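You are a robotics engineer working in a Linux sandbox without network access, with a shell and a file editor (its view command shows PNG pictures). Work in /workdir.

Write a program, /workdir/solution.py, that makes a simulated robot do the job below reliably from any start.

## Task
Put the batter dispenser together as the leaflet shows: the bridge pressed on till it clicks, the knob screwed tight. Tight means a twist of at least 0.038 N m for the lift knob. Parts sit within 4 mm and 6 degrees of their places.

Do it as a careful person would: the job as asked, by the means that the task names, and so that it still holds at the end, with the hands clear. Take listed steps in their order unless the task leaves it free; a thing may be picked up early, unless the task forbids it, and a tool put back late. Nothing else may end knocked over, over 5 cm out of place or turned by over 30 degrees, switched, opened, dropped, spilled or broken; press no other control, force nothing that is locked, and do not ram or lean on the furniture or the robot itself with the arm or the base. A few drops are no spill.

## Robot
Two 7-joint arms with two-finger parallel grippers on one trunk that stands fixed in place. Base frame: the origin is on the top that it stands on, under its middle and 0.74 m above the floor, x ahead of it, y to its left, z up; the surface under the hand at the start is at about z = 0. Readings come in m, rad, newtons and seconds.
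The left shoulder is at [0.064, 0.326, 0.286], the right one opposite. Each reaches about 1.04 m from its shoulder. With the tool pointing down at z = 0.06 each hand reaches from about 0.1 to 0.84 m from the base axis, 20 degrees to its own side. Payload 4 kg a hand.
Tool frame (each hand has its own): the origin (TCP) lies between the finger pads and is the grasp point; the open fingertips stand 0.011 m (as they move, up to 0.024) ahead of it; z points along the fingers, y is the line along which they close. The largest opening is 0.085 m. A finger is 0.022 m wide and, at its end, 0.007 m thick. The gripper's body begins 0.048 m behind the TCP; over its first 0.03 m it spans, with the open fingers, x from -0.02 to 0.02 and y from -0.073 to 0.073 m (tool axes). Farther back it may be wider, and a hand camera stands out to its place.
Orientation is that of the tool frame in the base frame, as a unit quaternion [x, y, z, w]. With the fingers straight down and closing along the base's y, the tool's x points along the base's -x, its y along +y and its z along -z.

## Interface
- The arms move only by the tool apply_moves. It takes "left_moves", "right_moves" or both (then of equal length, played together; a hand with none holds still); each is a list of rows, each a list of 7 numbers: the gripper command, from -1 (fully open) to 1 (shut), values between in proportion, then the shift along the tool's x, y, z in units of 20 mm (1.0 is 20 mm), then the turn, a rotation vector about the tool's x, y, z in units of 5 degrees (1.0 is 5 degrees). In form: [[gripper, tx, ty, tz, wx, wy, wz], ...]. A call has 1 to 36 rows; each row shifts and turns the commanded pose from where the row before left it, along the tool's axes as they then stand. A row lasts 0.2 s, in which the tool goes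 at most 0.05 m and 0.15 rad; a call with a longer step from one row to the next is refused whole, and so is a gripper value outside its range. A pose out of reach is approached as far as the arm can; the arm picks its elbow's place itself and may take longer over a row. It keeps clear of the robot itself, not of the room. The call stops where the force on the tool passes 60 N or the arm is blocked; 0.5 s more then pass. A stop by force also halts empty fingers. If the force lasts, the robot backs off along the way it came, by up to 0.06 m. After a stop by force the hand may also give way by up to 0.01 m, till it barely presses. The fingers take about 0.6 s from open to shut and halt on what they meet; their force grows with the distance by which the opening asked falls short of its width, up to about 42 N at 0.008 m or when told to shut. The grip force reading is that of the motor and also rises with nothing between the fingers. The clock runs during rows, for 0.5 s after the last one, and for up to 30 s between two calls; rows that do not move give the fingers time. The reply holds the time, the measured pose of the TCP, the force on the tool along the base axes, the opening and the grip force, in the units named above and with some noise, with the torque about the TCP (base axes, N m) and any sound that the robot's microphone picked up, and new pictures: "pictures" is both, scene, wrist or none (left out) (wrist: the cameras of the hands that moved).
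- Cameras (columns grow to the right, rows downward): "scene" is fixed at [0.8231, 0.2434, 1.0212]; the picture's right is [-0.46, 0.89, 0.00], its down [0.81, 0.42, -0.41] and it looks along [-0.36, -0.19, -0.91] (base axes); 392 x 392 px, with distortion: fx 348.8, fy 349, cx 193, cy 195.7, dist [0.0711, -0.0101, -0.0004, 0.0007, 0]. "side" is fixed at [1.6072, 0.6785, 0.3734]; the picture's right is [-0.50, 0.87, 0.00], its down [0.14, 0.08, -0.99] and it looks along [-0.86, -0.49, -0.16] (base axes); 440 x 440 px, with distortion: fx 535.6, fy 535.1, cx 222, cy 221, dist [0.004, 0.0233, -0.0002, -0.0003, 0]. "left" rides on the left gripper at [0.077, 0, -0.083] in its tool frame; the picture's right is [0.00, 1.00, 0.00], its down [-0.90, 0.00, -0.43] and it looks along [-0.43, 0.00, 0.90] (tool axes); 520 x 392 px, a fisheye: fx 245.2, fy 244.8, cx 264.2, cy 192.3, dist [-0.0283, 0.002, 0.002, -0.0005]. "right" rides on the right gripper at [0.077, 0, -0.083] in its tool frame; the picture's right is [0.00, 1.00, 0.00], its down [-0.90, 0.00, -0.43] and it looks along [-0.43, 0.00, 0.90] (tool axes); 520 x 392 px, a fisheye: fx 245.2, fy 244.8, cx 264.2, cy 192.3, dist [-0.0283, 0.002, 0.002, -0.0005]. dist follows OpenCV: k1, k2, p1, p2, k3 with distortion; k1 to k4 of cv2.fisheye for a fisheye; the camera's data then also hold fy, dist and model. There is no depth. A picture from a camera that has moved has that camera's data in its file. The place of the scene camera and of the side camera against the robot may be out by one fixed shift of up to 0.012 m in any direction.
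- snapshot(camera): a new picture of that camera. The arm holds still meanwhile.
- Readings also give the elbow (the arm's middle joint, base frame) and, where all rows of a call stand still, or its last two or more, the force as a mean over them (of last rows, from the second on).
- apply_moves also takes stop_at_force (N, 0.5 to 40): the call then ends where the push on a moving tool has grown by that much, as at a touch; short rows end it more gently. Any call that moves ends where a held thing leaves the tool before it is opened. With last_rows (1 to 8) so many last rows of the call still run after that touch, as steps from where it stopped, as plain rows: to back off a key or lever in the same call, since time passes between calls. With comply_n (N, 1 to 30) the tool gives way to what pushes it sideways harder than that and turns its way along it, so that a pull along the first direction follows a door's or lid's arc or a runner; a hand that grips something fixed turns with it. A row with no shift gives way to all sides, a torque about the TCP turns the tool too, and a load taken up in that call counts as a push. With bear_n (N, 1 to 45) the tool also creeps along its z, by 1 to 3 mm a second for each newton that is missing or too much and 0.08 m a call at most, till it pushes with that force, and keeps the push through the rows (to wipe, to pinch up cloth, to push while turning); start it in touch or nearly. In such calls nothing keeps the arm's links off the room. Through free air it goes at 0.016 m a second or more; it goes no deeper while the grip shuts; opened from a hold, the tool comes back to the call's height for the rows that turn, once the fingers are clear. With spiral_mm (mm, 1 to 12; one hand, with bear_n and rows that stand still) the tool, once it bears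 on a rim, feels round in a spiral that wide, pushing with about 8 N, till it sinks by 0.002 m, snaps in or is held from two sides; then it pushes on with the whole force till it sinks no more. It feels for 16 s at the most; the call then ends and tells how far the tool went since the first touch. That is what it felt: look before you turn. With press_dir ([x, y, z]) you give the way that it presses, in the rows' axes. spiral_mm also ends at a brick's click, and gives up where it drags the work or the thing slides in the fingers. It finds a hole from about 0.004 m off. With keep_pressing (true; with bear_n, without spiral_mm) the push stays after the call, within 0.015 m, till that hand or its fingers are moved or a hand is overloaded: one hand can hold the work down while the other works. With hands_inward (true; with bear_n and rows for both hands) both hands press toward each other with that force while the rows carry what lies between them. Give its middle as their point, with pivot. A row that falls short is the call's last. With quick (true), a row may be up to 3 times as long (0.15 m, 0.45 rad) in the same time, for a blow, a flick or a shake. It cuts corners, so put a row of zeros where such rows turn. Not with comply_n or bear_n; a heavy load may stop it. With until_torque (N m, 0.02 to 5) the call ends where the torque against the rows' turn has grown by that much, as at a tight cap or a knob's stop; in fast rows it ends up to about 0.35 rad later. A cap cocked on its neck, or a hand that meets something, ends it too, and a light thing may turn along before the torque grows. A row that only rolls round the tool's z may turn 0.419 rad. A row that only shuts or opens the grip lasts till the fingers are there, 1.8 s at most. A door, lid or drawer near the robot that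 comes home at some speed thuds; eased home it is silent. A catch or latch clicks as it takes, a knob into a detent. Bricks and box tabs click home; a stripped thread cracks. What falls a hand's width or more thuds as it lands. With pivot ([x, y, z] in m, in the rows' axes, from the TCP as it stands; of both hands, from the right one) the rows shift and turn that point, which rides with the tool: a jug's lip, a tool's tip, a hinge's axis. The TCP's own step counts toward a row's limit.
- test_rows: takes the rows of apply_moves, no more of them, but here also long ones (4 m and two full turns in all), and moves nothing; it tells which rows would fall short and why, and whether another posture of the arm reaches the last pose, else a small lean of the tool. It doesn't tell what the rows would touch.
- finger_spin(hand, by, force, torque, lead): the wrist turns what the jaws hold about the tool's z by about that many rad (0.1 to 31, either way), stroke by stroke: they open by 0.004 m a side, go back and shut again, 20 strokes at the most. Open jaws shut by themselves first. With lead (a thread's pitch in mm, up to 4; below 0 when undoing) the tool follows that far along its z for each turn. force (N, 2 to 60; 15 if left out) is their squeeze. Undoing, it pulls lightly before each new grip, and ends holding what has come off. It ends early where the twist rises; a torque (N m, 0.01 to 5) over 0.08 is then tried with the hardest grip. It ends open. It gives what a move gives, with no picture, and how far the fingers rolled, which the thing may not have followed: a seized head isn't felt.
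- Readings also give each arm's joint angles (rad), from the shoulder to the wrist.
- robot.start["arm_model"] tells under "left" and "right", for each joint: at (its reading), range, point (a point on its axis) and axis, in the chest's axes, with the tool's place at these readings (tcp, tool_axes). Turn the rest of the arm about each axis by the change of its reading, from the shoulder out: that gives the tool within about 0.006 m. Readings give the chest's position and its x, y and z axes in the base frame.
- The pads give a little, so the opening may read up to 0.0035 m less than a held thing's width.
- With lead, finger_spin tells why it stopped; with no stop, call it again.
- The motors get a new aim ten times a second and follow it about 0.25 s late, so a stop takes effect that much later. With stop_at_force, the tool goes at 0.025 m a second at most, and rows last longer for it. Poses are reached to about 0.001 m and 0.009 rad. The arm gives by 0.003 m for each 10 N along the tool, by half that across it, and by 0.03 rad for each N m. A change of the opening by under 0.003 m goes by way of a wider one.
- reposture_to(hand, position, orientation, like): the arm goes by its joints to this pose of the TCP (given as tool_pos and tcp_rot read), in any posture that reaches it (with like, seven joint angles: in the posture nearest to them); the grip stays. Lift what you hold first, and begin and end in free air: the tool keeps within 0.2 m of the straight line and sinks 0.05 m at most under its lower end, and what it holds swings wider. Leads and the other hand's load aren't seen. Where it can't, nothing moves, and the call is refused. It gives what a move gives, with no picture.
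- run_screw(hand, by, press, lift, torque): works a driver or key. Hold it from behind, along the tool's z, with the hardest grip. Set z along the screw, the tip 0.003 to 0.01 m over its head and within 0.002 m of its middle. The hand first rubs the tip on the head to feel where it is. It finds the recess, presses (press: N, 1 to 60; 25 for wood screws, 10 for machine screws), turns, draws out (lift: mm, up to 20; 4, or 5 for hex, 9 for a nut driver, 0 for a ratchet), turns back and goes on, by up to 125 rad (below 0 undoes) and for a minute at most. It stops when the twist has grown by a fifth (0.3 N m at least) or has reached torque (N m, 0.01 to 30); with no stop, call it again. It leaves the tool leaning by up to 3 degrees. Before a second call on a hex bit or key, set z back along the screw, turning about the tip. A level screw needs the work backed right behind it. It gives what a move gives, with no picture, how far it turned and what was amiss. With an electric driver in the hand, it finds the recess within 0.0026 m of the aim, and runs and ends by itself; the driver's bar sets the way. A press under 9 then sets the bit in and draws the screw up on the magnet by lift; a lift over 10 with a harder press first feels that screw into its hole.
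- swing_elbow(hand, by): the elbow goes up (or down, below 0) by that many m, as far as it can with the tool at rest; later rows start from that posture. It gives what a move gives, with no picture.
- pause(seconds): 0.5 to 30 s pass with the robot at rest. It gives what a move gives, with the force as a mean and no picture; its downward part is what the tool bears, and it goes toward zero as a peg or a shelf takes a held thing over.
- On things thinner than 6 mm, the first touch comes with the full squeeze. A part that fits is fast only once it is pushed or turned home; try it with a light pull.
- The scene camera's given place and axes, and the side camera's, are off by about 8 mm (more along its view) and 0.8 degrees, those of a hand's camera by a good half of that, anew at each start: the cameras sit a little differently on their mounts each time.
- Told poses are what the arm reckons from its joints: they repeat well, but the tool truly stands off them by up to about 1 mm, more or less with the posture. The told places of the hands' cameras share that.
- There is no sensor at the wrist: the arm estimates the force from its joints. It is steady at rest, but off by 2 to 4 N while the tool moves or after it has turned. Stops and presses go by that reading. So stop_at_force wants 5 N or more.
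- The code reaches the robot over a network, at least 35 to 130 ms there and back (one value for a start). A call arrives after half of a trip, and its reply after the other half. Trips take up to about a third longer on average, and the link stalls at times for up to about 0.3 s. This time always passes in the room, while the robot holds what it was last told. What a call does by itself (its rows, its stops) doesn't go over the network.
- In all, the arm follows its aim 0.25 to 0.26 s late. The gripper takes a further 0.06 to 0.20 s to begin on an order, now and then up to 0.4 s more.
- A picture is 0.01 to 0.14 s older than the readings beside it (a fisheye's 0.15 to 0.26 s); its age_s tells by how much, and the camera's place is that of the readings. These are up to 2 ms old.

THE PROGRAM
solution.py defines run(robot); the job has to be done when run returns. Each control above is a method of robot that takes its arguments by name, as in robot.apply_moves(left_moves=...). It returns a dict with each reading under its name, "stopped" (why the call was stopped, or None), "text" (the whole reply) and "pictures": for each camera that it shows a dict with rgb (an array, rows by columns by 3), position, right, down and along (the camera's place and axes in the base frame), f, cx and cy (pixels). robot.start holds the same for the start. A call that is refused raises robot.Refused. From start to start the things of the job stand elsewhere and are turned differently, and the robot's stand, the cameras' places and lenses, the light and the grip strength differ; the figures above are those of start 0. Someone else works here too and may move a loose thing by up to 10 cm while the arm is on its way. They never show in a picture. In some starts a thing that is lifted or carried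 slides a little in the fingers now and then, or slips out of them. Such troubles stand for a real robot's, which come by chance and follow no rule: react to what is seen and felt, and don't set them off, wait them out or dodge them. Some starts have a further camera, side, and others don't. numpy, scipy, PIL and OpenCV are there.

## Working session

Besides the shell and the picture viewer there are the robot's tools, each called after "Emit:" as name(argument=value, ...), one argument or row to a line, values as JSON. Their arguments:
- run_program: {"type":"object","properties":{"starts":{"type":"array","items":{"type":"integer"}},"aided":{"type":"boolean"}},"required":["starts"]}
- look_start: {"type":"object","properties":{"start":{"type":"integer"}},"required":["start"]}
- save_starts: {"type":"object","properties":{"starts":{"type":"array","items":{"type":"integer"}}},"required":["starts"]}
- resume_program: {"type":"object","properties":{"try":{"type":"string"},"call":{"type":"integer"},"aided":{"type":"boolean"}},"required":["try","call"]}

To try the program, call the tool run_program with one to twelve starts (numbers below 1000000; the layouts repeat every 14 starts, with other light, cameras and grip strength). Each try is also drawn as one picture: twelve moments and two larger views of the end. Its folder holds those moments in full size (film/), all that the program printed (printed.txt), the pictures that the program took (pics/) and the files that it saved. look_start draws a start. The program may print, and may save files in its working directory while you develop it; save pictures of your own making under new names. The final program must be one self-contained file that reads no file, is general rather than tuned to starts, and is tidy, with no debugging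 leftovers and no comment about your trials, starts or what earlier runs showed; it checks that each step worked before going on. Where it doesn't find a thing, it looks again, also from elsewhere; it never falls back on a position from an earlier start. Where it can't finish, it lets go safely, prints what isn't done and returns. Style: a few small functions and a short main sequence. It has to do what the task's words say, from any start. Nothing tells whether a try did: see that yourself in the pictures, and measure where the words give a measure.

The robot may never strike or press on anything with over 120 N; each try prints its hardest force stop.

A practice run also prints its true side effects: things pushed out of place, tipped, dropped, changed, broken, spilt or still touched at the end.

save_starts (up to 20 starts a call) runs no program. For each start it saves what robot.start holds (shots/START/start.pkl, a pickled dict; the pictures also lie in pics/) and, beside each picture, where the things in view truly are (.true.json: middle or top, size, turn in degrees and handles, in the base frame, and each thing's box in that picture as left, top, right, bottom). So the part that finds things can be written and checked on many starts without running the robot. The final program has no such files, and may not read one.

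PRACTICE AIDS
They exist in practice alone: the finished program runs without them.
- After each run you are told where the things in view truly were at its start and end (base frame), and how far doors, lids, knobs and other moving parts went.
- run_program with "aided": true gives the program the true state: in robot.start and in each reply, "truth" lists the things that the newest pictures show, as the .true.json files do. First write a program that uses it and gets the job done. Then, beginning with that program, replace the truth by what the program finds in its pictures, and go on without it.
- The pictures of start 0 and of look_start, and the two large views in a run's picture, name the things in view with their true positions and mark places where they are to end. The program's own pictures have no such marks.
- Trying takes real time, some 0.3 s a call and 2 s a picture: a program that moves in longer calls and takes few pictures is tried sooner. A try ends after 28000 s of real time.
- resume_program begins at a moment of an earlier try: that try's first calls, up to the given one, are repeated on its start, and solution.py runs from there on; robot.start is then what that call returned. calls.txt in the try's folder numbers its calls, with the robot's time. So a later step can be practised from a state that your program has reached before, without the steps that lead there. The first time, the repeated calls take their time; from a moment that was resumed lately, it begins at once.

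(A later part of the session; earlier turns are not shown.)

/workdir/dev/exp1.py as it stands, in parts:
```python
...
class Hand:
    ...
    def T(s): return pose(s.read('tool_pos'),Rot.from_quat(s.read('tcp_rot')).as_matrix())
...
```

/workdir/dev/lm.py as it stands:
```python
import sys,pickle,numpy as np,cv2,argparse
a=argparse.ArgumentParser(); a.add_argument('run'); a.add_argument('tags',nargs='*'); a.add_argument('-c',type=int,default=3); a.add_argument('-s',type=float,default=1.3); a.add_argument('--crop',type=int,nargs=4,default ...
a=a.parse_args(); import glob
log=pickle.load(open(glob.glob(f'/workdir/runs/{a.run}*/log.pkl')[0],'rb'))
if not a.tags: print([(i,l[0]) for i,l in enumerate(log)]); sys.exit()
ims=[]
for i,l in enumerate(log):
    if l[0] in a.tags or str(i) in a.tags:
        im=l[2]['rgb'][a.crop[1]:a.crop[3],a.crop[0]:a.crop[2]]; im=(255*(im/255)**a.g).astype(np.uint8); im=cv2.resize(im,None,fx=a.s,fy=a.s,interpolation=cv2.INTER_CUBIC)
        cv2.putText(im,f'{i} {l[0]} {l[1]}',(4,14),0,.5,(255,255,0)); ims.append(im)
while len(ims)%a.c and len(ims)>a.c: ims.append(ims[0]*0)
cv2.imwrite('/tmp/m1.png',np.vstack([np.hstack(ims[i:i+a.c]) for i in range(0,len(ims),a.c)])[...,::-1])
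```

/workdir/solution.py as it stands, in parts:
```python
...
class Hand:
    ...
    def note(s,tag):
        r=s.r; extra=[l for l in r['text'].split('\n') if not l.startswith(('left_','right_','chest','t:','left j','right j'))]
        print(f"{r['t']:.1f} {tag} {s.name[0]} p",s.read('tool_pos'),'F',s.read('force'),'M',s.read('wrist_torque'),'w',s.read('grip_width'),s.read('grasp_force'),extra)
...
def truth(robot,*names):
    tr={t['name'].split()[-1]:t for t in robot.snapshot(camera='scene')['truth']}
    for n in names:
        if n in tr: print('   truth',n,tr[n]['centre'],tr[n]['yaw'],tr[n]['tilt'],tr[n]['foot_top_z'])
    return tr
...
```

Emit:
resume_program(
  try="011_start4",
  call=244,
  aided=true,
)

```text
start 4: the program ran to its end; ended at 603 s after 29 calls; force stops 0; side effects: bd rod is still touched; picture: runs/012_start4/film.png
truly, at the start (base frame, m): dispenser stand middle [0.289, 0.02, 0.089], turned -66.0 degrees; drip cup middle [0.141, -0.178, 0.015], turned -8.0 degrees; hoop bracket middle [0.343, 0.283, 0.017], turned 95.0 degrees; batter hopper middle [0.317, 0.512, 0.069], turned -68.0 degrees; valve rod middle [0.356, -0.239, 0.096], turned -60.0 degrees; valve spring middle [0.377, -0.276, 0.045], turned -60.0 degrees; guide bridge middle [0.431, -0.08, 0.014], turned -94.0 degrees; lift knob middle [0.398, -0.312, 0.04], turned -60.0 degrees; leaflet middle [0.61, 0.187, 0.133], turned -94.0 degrees; parts block middle [0.377, -0.276, 0.023], turned -60.0 degrees; draining pot middle [0.317, 0.512, 0.052], turned -68.0 degrees
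truly, at the end (base frame, m): dispenser stand middle [0.289, 0.02, 0.089], turned -66.0 degrees; drip cup middle [0.276, 0.013, 0.027], turned -88.0 degrees; hoop bracket middle [0.291, 0.022, 0.156], turned -66.0 degrees; batter hopper middle [0.276, 0.014, 0.113], turned -160.0 degrees; valve rod middle [0.276, 0.014, 0.145], turned -65.0 degrees; valve spring middle [0.276, 0.015, 0.154], turned -60.0 degrees; guide bridge middle [0.275, 0.014, 0.178], turned -69.0 degrees; lift knob middle [0.275, 0.014, 0.239], turned 162.0 degrees; parts block middle [0.377, -0.276, 0.023], turned -60.0 degrees; leaflet middle [0.61, 0.187, 0.133], turned -94.0 degrees
 [-0.05 -0.2  -0.18] w 0.0056 41.6 []
520.4 spin r p [0.2755 0.0141 0.2618] F [1.6 0.8 0. ] M [-0.08  0.25 -0.05] w 0.0439 0.1 ['fingers rolled: 12.008', 'strokes: 6']
   truth knob [0.275, 0.014, 0.242] -136.0 0 [0.227, 0.256]
   truth rod [0.276, 0.014, 0.145] -66.0 0 [0.057, 0.233]
521.7 look spun l p [0.2787 0.0255 0.2053] F [-0.9 -1.5  0.6] M [ 0.15 -0.42 -0.14] w 0.0056 41.6 []
574.3 spin r p [0.2756 0.0142 0.2607] F [-0.2  1.3 -0.4] M [-0.17  0.06  0.09] w 0.0436 0.0 ['fingers rolled: 12.008', 'strokes: 5']
   truth knob [0.275, 0.014, 0.239] -108.0 0 [0.225, 0.254]
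   truth rod [0.276, 0.014, 0.145] -66.0 0 [0.057, 0.233]
575.6 look spun l p [0.2788 0.0257 0.2052] F [-0.1 -0.1  0.3] M [-0.02 -0.43 -0.27] w 0.0056 41.9 []
601.1 spin r p [0.2759 0.0141 0.2609] F [ 2.3  1.6 -0.1] M [-0.09  0.38 -0.02] w 0.0436 0.0 ['fingers rolled: 1.379', 'strokes: 3', 'stopped: the twist at the wrist rose to the torque asked for']
   truth knob [0.275, 0.014, 0.239] 162.0 0 [0.225, 0.253]
   truth rod [0.276, 0.014, 0.145] -65.0 0 [0.057, 0.233]
602.4 look spun l p [0.2788 0.0255 0.2053] F [-0.7  0.   0.1] M [ 0.03 -0.52 -0.24] w 0.0056 41.8 []
t: 601.1
left_tool_pos: [0.2788, 0.0255, 0.2053]
left_tcp_rot: [-0.405, 0.58, -0.404, -0.58]
left_force: [-0.7, 0.2, 0.3]
left_mean force: [-0.72, 0.0, 0.27]
left_wrist_torque: [0.06, -0.51, -0.23]
left_grip_width: 0.0056
left_grasp_force: 41.3
left_joint angles: [-0.323, 1.08, -0.487, 2.224, -1.147, 1.141, 3.063]
left_elbow: [0.4089, 0.453, 0.4862]
right_tool_pos: [0.2759, 0.0141, 0.2609]
right_tcp_rot: [0.977, 0.212, -0.011, -0.008]
right_force: [2.3, 1.6, -0.1]
right_mean force: [1.9, 1.89, -0.35]
right_wrist_torque: [-0.09, 0.38, -0.02]
right_grip_width: 0.0436
right_grasp_force: 0.0
right_joint angles: [1.454, 0.307, 0.621, 1.696, -0.218, 1.208, -0.347]
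right_elbow: [0.082, -0.201, 0.686]
chest position: [-0.0, -0.0, 0.2858]
chest axes: [[1.0, 0.0, 0.0], [0.0, 1.0, 0.0], [0.0, 0.0, 1.0]]
fingers rolled: 1.379
strokes: 3
stopped: the twist at the wrist rose to the torque asked for dict_keys(['stopped', 'text', 't', 'left_tool_pos', 'left_tcp_rot', 'left_force', 'left_mean force', 'left_wrist_torque', 'left_grip_width', 'left_grasp_force', 'left_joint angles', 'left_elbow', 'right_tool_pos', 'right_tcp_rot', 'right_force', 'right_mean force', 'right_wrist_torque', 'right_grip_width', 'right_grasp_force', 'right_joint angles', 'right_elbow', 'chest position', 'chest axes', 'fingers rolled', 'strokes', 'truth', 'pictures'])
```

```bash
cd /workdir && cut -c1-260 runs/012_start4/printed.txt | head -40; echo ------; grep -n -A3 "spin" runs/011_start4/printed.txt | cut -c1-260 | tail -40; tail -15 runs/011_start4/calls.txt | cut -c1-200
```

```text
   truth knob [0.275, 0.015, 0.246] 159.0 0 [0.231, 0.26]
   truth rod [0.275, 0.014, 0.146] -65.0 0 [0.057, 0.234]
[[ 0.     -0.9397 -0.342   0.275 ]
 [-0.      0.342  -0.9397  0.014 ]
 [ 1.      0.     -0.      0.205 ]
 [ 0.      0.      0.      1.    ]] [ 0.0783  0.9861  0.      2.2481 -1.3011  1.5461 -3.0524]
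395.4 look aim l p [0.3096 0.1097 0.2047] F [0.1 0.6 2.9] M [ 0.3  -0.25  0.21] w 0.0851 0.0 []
400.9 look at l p [0.2791 0.0255 0.2052] F [ 0.5 -0.5  0.3] M [-0.04  0.   -0.29] w 0.0851 0.0 []
402.7 grip l p [0.2784 0.0256 0.2054] F [-0.5  0.   0.6] M [ 0.02 -0.04 -0.31] w 0.0056 41.6 []
403.8 look hold l p [0.2784 0.0257 0.2054] F [-0.7 -0.3  0.5] M [ 0.1  -0.13 -0.4 ] w 0.0056 42.1 []
   truth knob [0.275, 0.015, 0.245] 159.0 0 [0.231, 0.26]
   truth rod [0.275, 0.014, 0.145] -65.0 0 [0.057, 0.234]
   truth bridge [0.275, 0.014, 0.178] -67.0 0 [0.164, 0.192]
456.5 spin r p [0.2759 0.0144 0.2636] F [2.1 1.3 1.9] M [-0.09  0.34 -0.15] w 0.0429 0.0 ['fingers rolled: 12.008', 'strokes: 5']
   truth knob [0.275, 0.014, 0.243] -169.0 0 [0.229, 0.257]
   truth rod [0.276, 0.014, 0.145] -65.0 0 [0.057, 0.233]
457.7 look spun l p [0.2788 0.0256 0.2052] F [-1.1 -0.8 -0.4] M [-0.05 -0.2  -0.18] w 0.0056 41.6 []
520.4 spin r p [0.2755 0.0141 0.2618] F [1.6 0.8 0. ] M [-0.08  0.25 -0.05] w 0.0439 0.1 ['fingers rolled: 12.008', 'strokes: 6']
   truth knob [0.275, 0.014, 0.242] -136.0 0 [0.227, 0.256]
   truth rod [0.276, 0.014, 0.145] -66.0 0 [0.057, 0.233]
521.7 look spun l p [0.2787 0.0255 0.2053] F [-0.9 -1.5  0.6] M [ 0.15 -0.42 -0.14] w 0.0056 41.6 []
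574.3 spin r p [0.2756 0.0142 0.2607] F [-0.2  1.3 -0.4] M [-0.17  0.06  0.09] w 0.0436 0.0 ['fingers rolled: 12.008', 'strokes: 5']
   truth knob [0.275, 0.014, 0.239] -108.0 0 [0.225, 0.254]
   truth rod [0.276, 0.014, 0.145] -66.0 0 [0.057, 0.233]
575.6 look spun l p [0.2788 0.0257 0.2052] F [-0.1 -0.1  0.3] M [-0.02 -0.43 -0.27] w 0.0056 41.9 []
601.1 spin r p [0.2759 0.0141 0.2609] F [ 2.3  1.6 -0.1] M [-0.09  0.38 -0.02] w 0.0436 0.0 ['fingers rolled: 1.379', 'strokes: 3', 'stopped: the twist at the wrist rose to the torque asked for']
   truth knob [0.275, 0.014, 0.239] 162.0 0 [0.225, 0.253]
   truth rod [0.276, 0.014, 0.145] -65.0 0 [0.057, 0.233]
602.4 look spun l p [0.2788 0.0255 0.2053] F [-0.7  0.   0.1] M [ 0.03 -0.52 -0.24] w 0.0056 41.8 []
t: 601.1
left_tool_pos: [0.2788, 0.0255, 0.2053]
left_tcp_rot: [-0.405, 0.58, -0.404, -0.58]
left_force: [-0.7, 0.2, 0.3]
left_mean force: [-0.72, 0.0, 0.27]
left_wrist_torque: [0.06, -0.51, -0.23]
left_grip_width: 0.0056
left_grasp_force: 41.3
left_joint angles: [-0.323, 1.08, -0.487, 2.224, -1.147, 1.141, 3.063]
left_elbow: [0.4089, 0.453, 0.4862]
right_tool_pos: [0.2759, 0.0141, 0.2609]
------
43:451.6 spin r p [0.2753 0.0133 0.2652] F [-1.4  0.6 -1.4] M [-0.04 -0.15  0.1 ] w 0.0436 0.1 ['fingers rolled: 17.453', 'strokes: 6']
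44-   truth knob [0.275, 0.013, 0.244] -127.0 1 [0.23, 0.258]
45-   truth rod [0.276, 0.013, 0.145] -15.0 1 [0.057, 0.233]
46-   truth bridge [0.276, 0.014, 0.177] -69.0 1 [0.164, 0.191]
--
48:515.2 spin r p [0.2747 0.013  0.2665] F [-1.   1.5 -1.6] M [-0.25 -0.09 -0.08] w 0.0429 0.1 ['fingers rolled: 12.566', 'strokes: 5']
49-   truth knob [0.274, 0.014, 0.243] -125.0 1 [0.229, 0.258]
50-   truth rod [0.276, 0.014, 0.145] -176.0 1 [0.057, 0.233]
51-   truth bridge [0.276, 0.014, 0.177] -68.0 1 [0.164, 0.191]
--
53:578.7 spin r p [0.2734 0.013  0.2672] F [-0.8  1.   0.3] M [-0.16 -0.14 -0.11] w 0.0439 0.1 ['fingers rolled: 12.566', 'strokes: 5']
54-   truth knob [0.273, 0.014, 0.243] -125.0 1 [0.229, 0.257]
55-   truth rod [0.275, 0.015, 0.145] -43.0 1 [0.057, 0.233]
56-   truth bridge [0.275, 0.014, 0.177] -70.0 1 [0.164, 0.191]
238 374.8 s snapshot
239 374.9 s snapshot
240 375.7 s apply_moves
241 376.8 s pause
242 377.0 s snapshot
243 379.3 s apply_moves
244 380.4 s pause
245 380.6 s snapshot
246 380.7 s snapshot
247 451.6 s finger_spin
248 451.7 s snapshot
249 515.2 s finger_spin
250 515.4 s snapshot
251 578.7 s finger_spin
252 578.9 s snapshot
```

View /workdir/runs/012_start4/film.png

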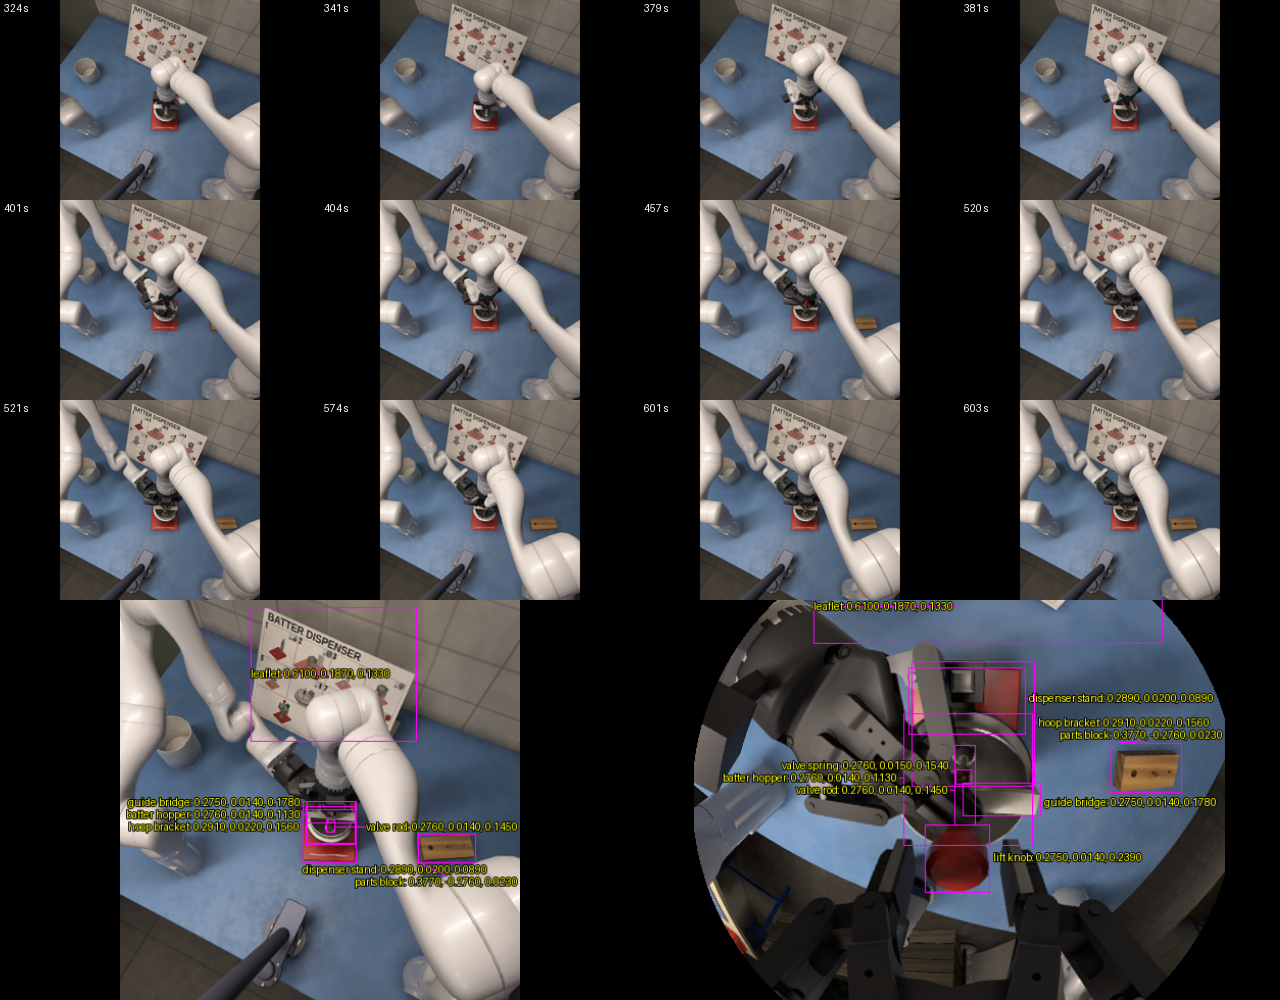

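```bash
cd /workdir && tail -4 runs/012_start4/calls.txt && sed -n '/^def run/q;p' solution.py > /tmp/head.py && cp /tmp/head.py dev/exp_head.py && cat /tmp/head.py > solution.py && cat >> solution.py <<'EOF'
def run(robot):
    h=Hand(robot,'right'); h.g=1; L=Hand(robot,'left')
    for tq in (.06,.06,.08,.12,.16,.22,.3):
        h.r=robot.finger_spin(hand='right',by=3,force=15,torque=tq,lead=1.0); h.note('spin %.2f'%tq); truth(robot,'knob','rod','bridge')
EOF
```

```text
270 601.1 s finger_spin
271 601.3 s snapshot
272 602.4 s pause
273 602.5 s snapshot
```

Emit:
resume_program(
  try="012_start4",
  call=272,
  aided=true,
)

```text
start 4: the program ran to its end; ended at 740 s after 14 calls; force stops 0; side effects: bd rod is still touched; picture: runs/013_start4/film.png
truly, at the start (base frame, m): dispenser stand middle [0.289, 0.02, 0.089], turned -66.0 degrees; drip cup middle [0.141, -0.178, 0.015], turned -8.0 degrees; hoop bracket middle [0.343, 0.283, 0.017], turned 95.0 degrees; batter hopper middle [0.317, 0.512, 0.069], turned -68.0 degrees; valve rod middle [0.356, -0.239, 0.096], turned -60.0 degrees; valve spring middle [0.377, -0.276, 0.045], turned -60.0 degrees; guide bridge middle [0.431, -0.08, 0.014], turned -94.0 degrees; lift knob middle [0.398, -0.312, 0.04], turned -60.0 degrees; leaflet middle [0.61, 0.187, 0.133], turned -94.0 degrees; parts block middle [0.377, -0.276, 0.023], turned -60.0 degrees; draining pot middle [0.317, 0.512, 0.052], turned -68.0 degrees
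truly, at the end (base frame, m): dispenser stand middle [0.289, 0.02, 0.089], turned -66.0 degrees; drip cup middle [0.276, 0.013, 0.027], turned -88.0 degrees; hoop bracket middle [0.291, 0.022, 0.156], turned -66.0 degrees; batter hopper middle [0.277, 0.016, 0.113], turned -158.0 degrees; valve rod middle [0.276, 0.016, 0.146], turned -97.0 degrees; valve spring middle [0.277, 0.016, 0.154], turned -92.0 degrees; guide bridge middle [0.276, 0.016, 0.178], turned -68.0 degrees; lift knob middle [0.276, 0.015, 0.24], turned 126.0 degrees; parts block middle [0.377, -0.276, 0.023], turned -60.0 degrees; leaflet middle [0.61, 0.187, 0.133], turned -94.0 degrees
614.0 spin 0.06 r p [0.2758 0.014  0.261 ] F [2.3 2.  2. ] M [-0.13  0.22 -0.04] w 0.0436 0.2 ['fingers rolled: 0.035', 'strokes: 2', 'stopped: the twist at the wrist rose to the torque asked for']
   truth knob [0.275, 0.014, 0.239] 156.0 0 [0.225, 0.253]
   truth rod [0.276, 0.015, 0.145] -67.0 0 [0.057, 0.233]
   truth bridge [0.275, 0.015, 0.178] -70.0 1 [0.164, 0.191]
625.8 spin 0.06 r p [0.2758 0.0143 0.2611] F [1.8 0.3 1.5] M [ 0.    0.26 -0.07] w 0.0436 0.1 ['fingers rolled: 0.035', 'strokes: 2', 'stopped: the twist at the wrist rose to the torque asked for']
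   truth knob [0.276, 0.015, 0.239] 152.0 1 [0.225, 0.253]
   truth rod [0.276, 0.016, 0.145] -72.0 1 [0.057, 0.233]
   truth bridge [0.275, 0.015, 0.178] -70.0 1 [0.164, 0.191]
640.9 spin 0.08 r p [0.2761 0.015  0.2619] F [1.8 2.5 0.7] M [-0.27  0.21 -0.05] w 0.0436 0.0 ['fingers rolled: 0.75', 'strokes: 2', 'stopped: the twist at the wrist rose to the torque asked for']
   truth knob [0.276, 0.016, 0.239] 92.0 0 [0.225, 0.253]
   truth rod [0.276, 0.016, 0.145] -131.0 0 [0.057, 0.233]
   truth bridge [0.276, 0.015, 0.178] -70.0 1 [0.164, 0.191]
662.5 spin 0.12 r p [0.2767 0.0164 0.2622] F [0.7 0.1 0.2] M [0.1  0.13 0.07] w 0.0429 0.0 ['fingers rolled: 3.002', 'strokes: 3']
   truth knob [0.276, 0.016, 0.24] -79.0 0 [0.225, 0.254]
   truth rod [0.276, 0.016, 0.146] 58.0 0 [0.058, 0.234]
   truth bridge [0.276, 0.016, 0.178] -71.0 0 [0.164, 0.192]
689.0 spin 0.16 r p [0.2755 0.0161 0.2626] F [-0.9 -0.5 -0.2] M [ 0.03 -0.12  0.07] w 0.0436 0.0 ['fingers rolled: 3.002', 'strokes: 2']
   truth knob [0.276, 0.016, 0.24] 109.0 0 [0.226, 0.254]
   truth rod [0.276, 0.017, 0.146] -114.0 0 [0.058, 0.234]
   truth bridge [0.276, 0.016, 0.178] -71.0 0 [0.164, 0.192]
714.8 spin 0.22 r p [0.2755 0.0154 0.2629] F [-0.7  1.1  0. ] M [-0.07 -0.2  -0.09] w 0.0436 0.0 ['fingers rolled: 3.002', 'strokes: 3']
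   truth knob [0.276, 0.016, 0.24] -63.0 0 [0.226, 0.254]
   truth rod [0.276, 0.016, 0.146] 74.0 0 [0.058, 0.234]
   truth bridge [0.276, 0.016, 0.178] -68.0 1 [0.164, 0.192]
740.0 spin 0.30 r p [0.2751 0.0152 0.2632] F [-0.5  1.   1. ] M [-0.11 -0.04  0.09] w 0.0436 0.0 ['fingers rolled: 3.002', 'strokes: 3']
   truth knob [0.276, 0.015, 0.24] 126.0 1 [0.225, 0.254]
   truth rod [0.276, 0.016, 0.146] -97.0 1 [0.057, 0.234]
   truth bridge [0.276, 0.016, 0.178] -68.0 1 [0.163, 0.192]
```

```bash
cd /workdir/dev && for r in 004 005 008 009 011; do python lm.py $r; done; python lm.py 004 0 2 4 8 9 10 -c 3 -s 1.2
```

```text
[(0, 'stand'), (1, 'stand'), (2, 'stand'), (3, 'stand'), (4, 'post'), (5, 'post'), (6, 'cup'), (7, 'cup'), (8, 'hoop'), (9, 'hoop'), (10, 'hopper'), (11, 'bridge'), (12, 'block'), (13, 'block'), (14, 'rod'), (15, 'rodtop')]
[(0, 'cup'), (1, 'cup held'), (2, 'cup over'), (3, 'cup down'), (4, 'cup done'), (5, 'hoop'), (6, 'hoop held')]
[(0, 'cup'), (1, 'cup held'), (2, 'cup over'), (3, 'cup down'), (4, 'cup done'), (5, 'bracket'), (6, 'bracket held'), (7, 'bracket over'), (8, 'hoop down'), (9, 'hoop done'), (10, 'hopper'), (11, 'hopper held'), (12, 'hopper over'), (13, 'hopper down'), (14, 'hopper done'), (15, 'rod'), (16, 'rod held'), (17, 'rod over'), (18, 'rod near'), (19, 'rod down'), (20, 'rod free'), (21, 'rod done')]
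[(0, 'spring'), (1, 'spring held'), (2, 'spring over'), (3, 'spring near'), (4, 'spring on'), (5, 'spring down'), (6, 'spring done'), (7, 'bridge'), (8, 'bridge held'), (9, 'bridge over'), (10, 'bridge near'), (11, 'bridge on'), (12, 'bridge down'), (13, 'bridge done'), (14, 'knob'), (15, 'knob held'), (16, 'knob over'), (17, 'knob near'), (18, 'knob down')]
[(0, 'bridge done'), (1, 'knob'), (2, 'knob held'), (3, 'knob over'), (4, 'knob near'), (5, 'knob down')]
```

View /tmp/m1.png

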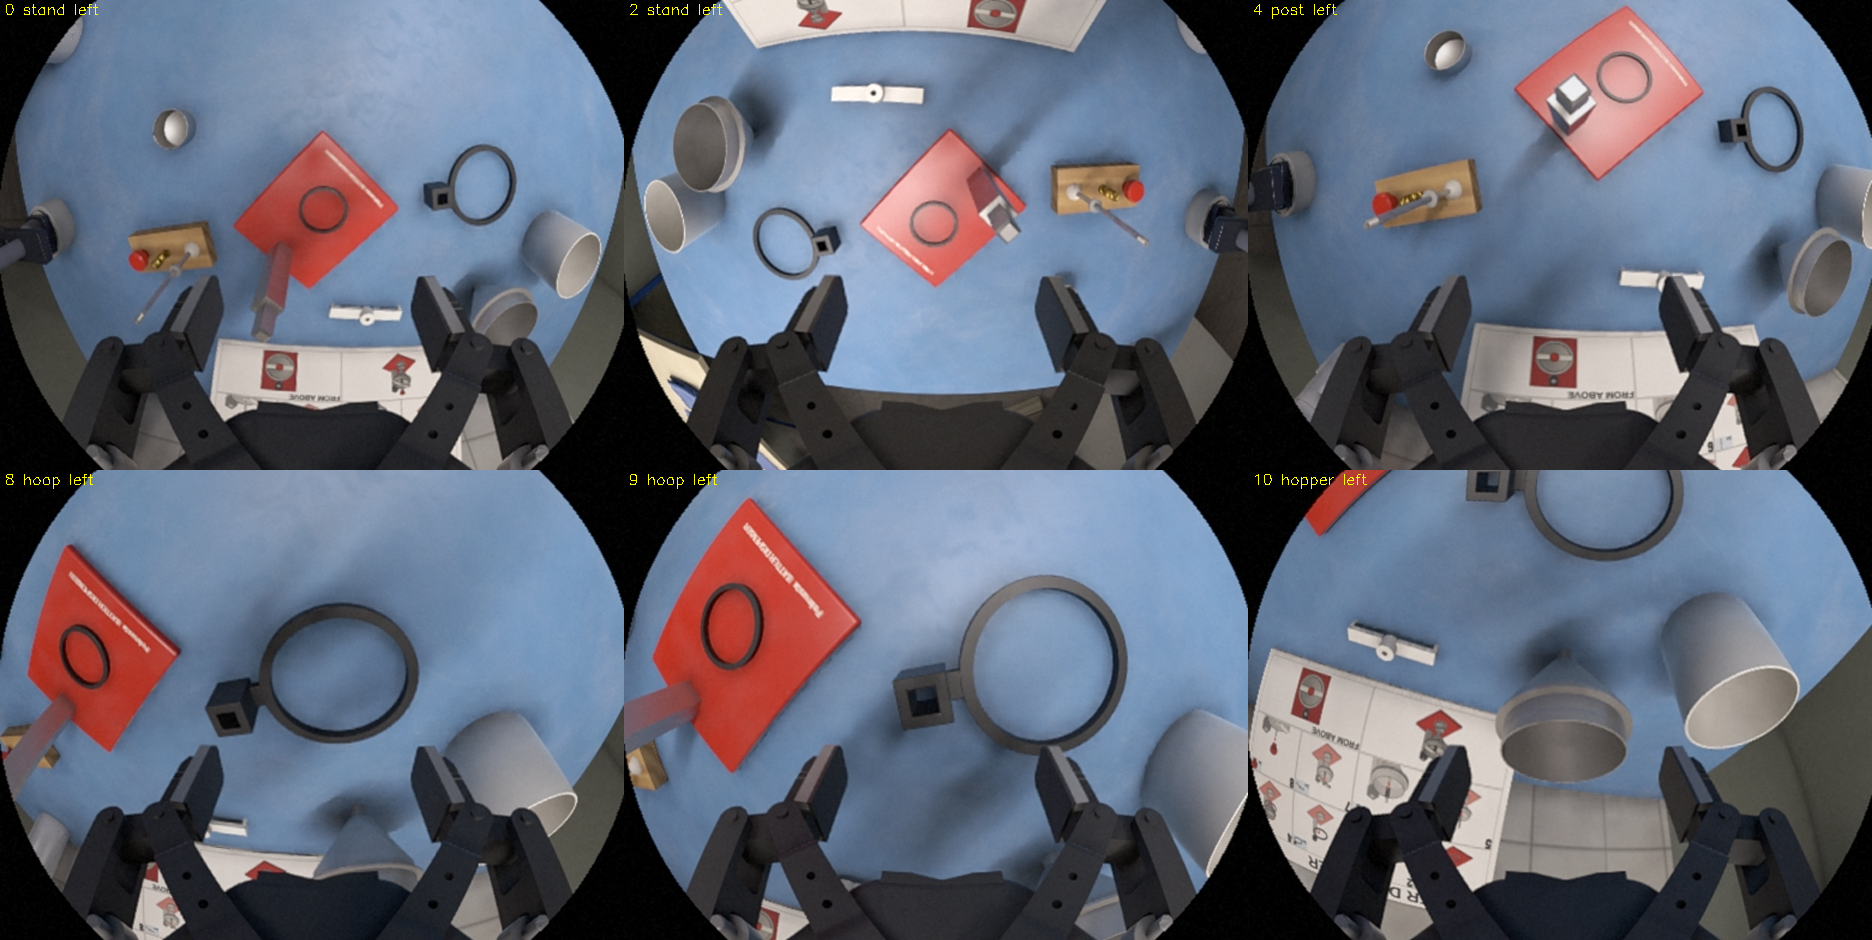

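```bash
cd /workdir/dev && python lm.py 008 2 7 10 12 15 17 18 21 -c 4 -s 0.95 && cp /tmp/m1.png /tmp/a.png && python lm.py 009 2 3 7 9 10 14 16 17 -c 4 -s 0.95 && python -c "
import cv2,numpy as np
cv2.imwrite('/tmp/m1.png',np.vstack([cv2.imread('/tmp/a.png'),cv2.imread('/tmp/m1.png')]))"
```

```text
(no output)
```

View /tmp/m1.png

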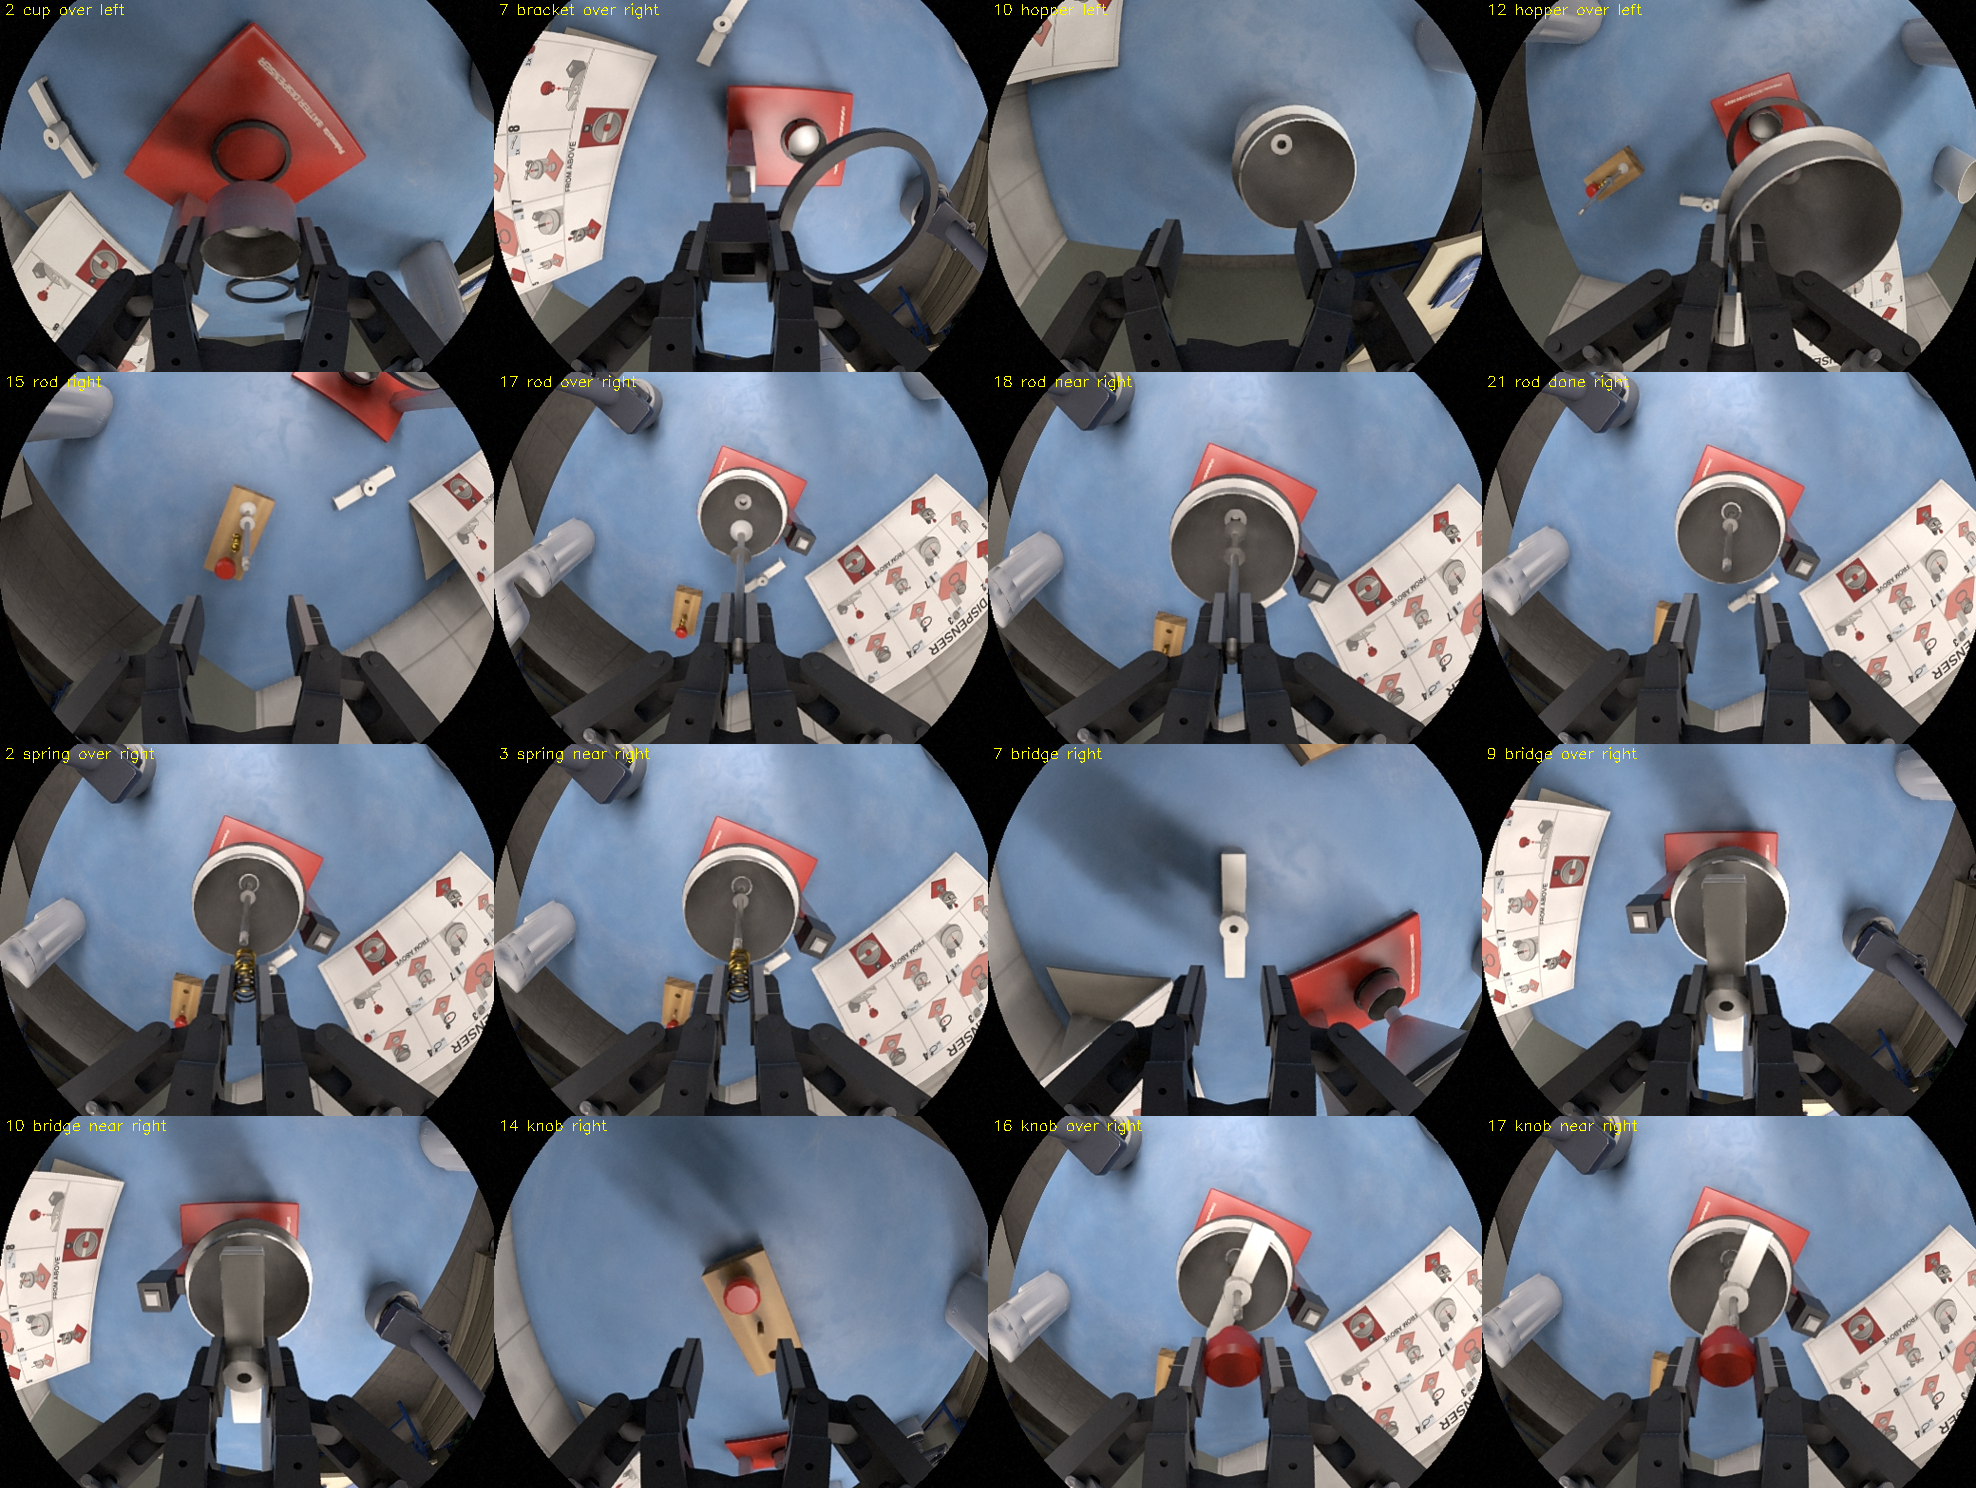

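```bash
cd /workdir && python - <<'EOF'
import pickle,numpy as np
np.set_printoptions(precision=3,suppress=True,linewidth=170)
for i in range(14):
    s=pickle.load(open(f'shots/{i}/start.pkl','rb'))
    p=s['pictures']['left']
    from scipy.spatial.transform import Rotation as R
    Rt=R.from_quat(s['left_tcp_rot']).as_matrix()
    print(i,s['chest position'],np.array(s['left_tool_pos']),np.array(s['left_joint angles']),np.array(s['right_tool_pos']),np.array(s['right_joint angles']), Rt.T@(np.array(p['position'])-s['left_tool_pos']),p['f'],p['rgb'].shape)
print([ (j['range']) for j in s['arm_model']['left']['joints']] if 'joints' in s['arm_model']['left'] else s['arm_model']['left'])
print(p.keys())
EOF
```

```text
0 [0.0, -0.0003, 0.2857] [0.47  0.273 0.282] [ 2.391 -0.84   1.442  1.641  0.833  1.621  2.182] [ 0.365 -0.092  0.359] [ 0.389  0.194 -0.337  1.485  0.065  1.473  2.414] [ 0.077  0.001 -0.082] 245.2 (392, 520, 3)
1 [0.0001, 0.0001, 0.2859] [0.463 0.284 0.358] [-0.639  0.421 -1.148  1.415  0.379  1.546  2.66 ] [ 0.452 -0.084  0.318] [ 0.3    0.403 -0.398  1.351  0.154  1.421  2.45 ] [ 0.078  0.    -0.082] 245.2 (392, 520, 3)
2 [-0.0, -0.0001, 0.2857] [0.406 0.215 0.365] [ 0.031  0.14  -0.335  1.532  0.045  1.478  2.775] [ 0.441 -0.131  0.258] [ 0.031  0.408 -0.642  1.597  0.257  1.223  2.417] [ 0.077 -0.001 -0.082] 245.2 (392, 520, 3)
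3 [0.0003, -0.0, 0.2858] [0.499 0.216 0.295] [-0.365  0.553 -1.038  1.428  0.476  1.426  2.466] [ 0.419 -0.191  0.285] [-0.236  0.297 -0.785  1.676  0.22   1.257  2.545] [ 0.077 -0.    -0.082] 245.2 (392, 520, 3)
4 [-0.0, -0.0, 0.2858] [0.497 0.22  0.293] [-0.44   0.63  -1.218  1.442  0.588  1.475  2.374] [ 0.439 -0.137  0.332] [-0.016  0.353 -0.698  1.436  0.225  1.433  2.457] [ 0.076  0.001 -0.082] 245.2 (392, 520, 3)
5 [0.0001, 0.0001, 0.2859] [0.418 0.191 0.328] [-0.105  0.229 -0.595  1.573  0.129  1.381  2.639] [ 0.41  -0.209  0.341] [-0.576  0.368 -1.271  1.566  0.353  1.468  2.429] [ 0.077  0.    -0.082] 245.2 (392, 520, 3)
6 [-0.0, 0.0001, 0.2857] [0.421 0.184 0.302] [-0.066  0.255 -0.571  1.625  0.141  1.304  2.615] [ 0.413 -0.202  0.338] [-0.538  0.382 -1.253  1.559  0.365  1.464  2.407] [ 0.077 -0.    -0.082] 245.2 (392, 520, 3)
7 [-0.0001, -0.0, 0.2859] [0.436 0.146 0.264] [-0.099  0.408 -0.787  1.62   0.302  1.241  2.395] [ 0.426 -0.173  0.297] [-0.182  0.325 -0.791  1.604  0.237  1.311  2.498] [ 0.077  0.001 -0.082] 245.2 (392, 520, 3)
8 [0.0001, 0.0, 0.2857] [0.458 0.293 0.352] [-0.576  0.332 -0.937  1.454  0.265  1.491  2.784] [ 0.443 -0.123  0.277] [ 0.061  0.401 -0.628  1.539  0.243  1.279  2.421] [ 0.077 -0.001 -0.082] 245.2 (392, 520, 3)
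9 [-0.0002, 0.0, 0.286] [0.459 0.019 0.366] [ 0.482  0.499 -0.342  1.037  0.162  1.63   2.368] [ 0.421 -0.464  0.267] [ 0.386  0.305  0.979  1.758 -0.271  1.222 -2.477] [ 0.077 -0.001 -0.082] 245.2 (392, 520, 3)
10 [0.0001, 0.0, 0.2859] [0.42  0.187 0.283] [-0.232  0.311 -0.801  1.672  0.234  1.257  2.525] [ 0.426 -0.175  0.274] [-0.201  0.349 -0.815  1.663  0.269  1.243  2.471] [ 0.077 -0.001 -0.082] 245.2 (392, 520, 3)
11 [0.0, 0.0, 0.2858] [0.426 0.172 0.303] [ 0.014  0.269 -0.508  1.597  0.134  1.311  2.599] [ 0.443 -0.124  0.289] [ 0.065  0.386 -0.618  1.515  0.227  1.314  2.436] [ 0.077  0.001 -0.082] 245.2 (392, 520, 3)
12 [-0.0, 0.0001, 0.286] [0.539 0.363 0.29 ] [ 0.379  0.482  0.73   1.386 -0.319  1.395 -2.791] [ 0.374 -0.043  0.306] [ 0.644  0.293 -0.126  1.515  0.037  1.335  2.367] [ 0.076  0.001 -0.082] 245.2 (392, 520, 3)
13 [-0.0001, -0.0001, 0.2858] [0.439 0.134 0.308] [ 0.143  0.328 -0.461  1.497  0.147  1.351  2.525] [ 0.429 -0.166  0.292] [-0.161  0.344 -0.791  1.6    0.251  1.302  2.471] [ 0.077  0.001 -0.082] 245.2 (392, 520, 3)
{'at': [0.14312, 0.3276, -0.46147, 1.49784, 0.14731, 1.35036, 2.52532], 'range': [[-3.05433, 3.05433], [-2.19911, 2.19911], [-3.05433, 3.05433], [0.03491, 2.53073], [-3.05433, 3.05433], [-2.04204, 2.04204], [-3.05433, 3.05433]], 'point': [[0.06, 0.33, -0.1283], [0.0608, 0.3353, 0.0], [0.1287, 0.332, 0.1992], [0.1922, 0.317, 0.3993], [0.3548, 0.1943, 0.3547], [0.4391, 0.1345, 0.3316], [0.439, 0.1343, 0.1641]], 'axis': [[0.0, 0.0, -1.0], [0.1427, 0.9898, 0.0], [0.3185, -0.0459, 0.9468], [0.545, 0.8261, -0.1433], [0.7967, -0.5635, -0.2184], [0.5774, 0.8164, 0.0], [0.0003, -0.0002, -1.0]], 'slides': [False, False, False, False, False, False, False], 'tcp': [0.4391, 0.1343, 0.0221], 'tool_axes': [[-1.0, -0.0006, -0.0003], [-0.0006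, 1.0, -0.0002], [0.0003, -0.0002, -1.0]]}
dict_keys(['position', 'right', 'down', 'along', 'f', 'cx', 'cy', 'fy', 'dist', 'model', 'age_s', 'rgb'])
```

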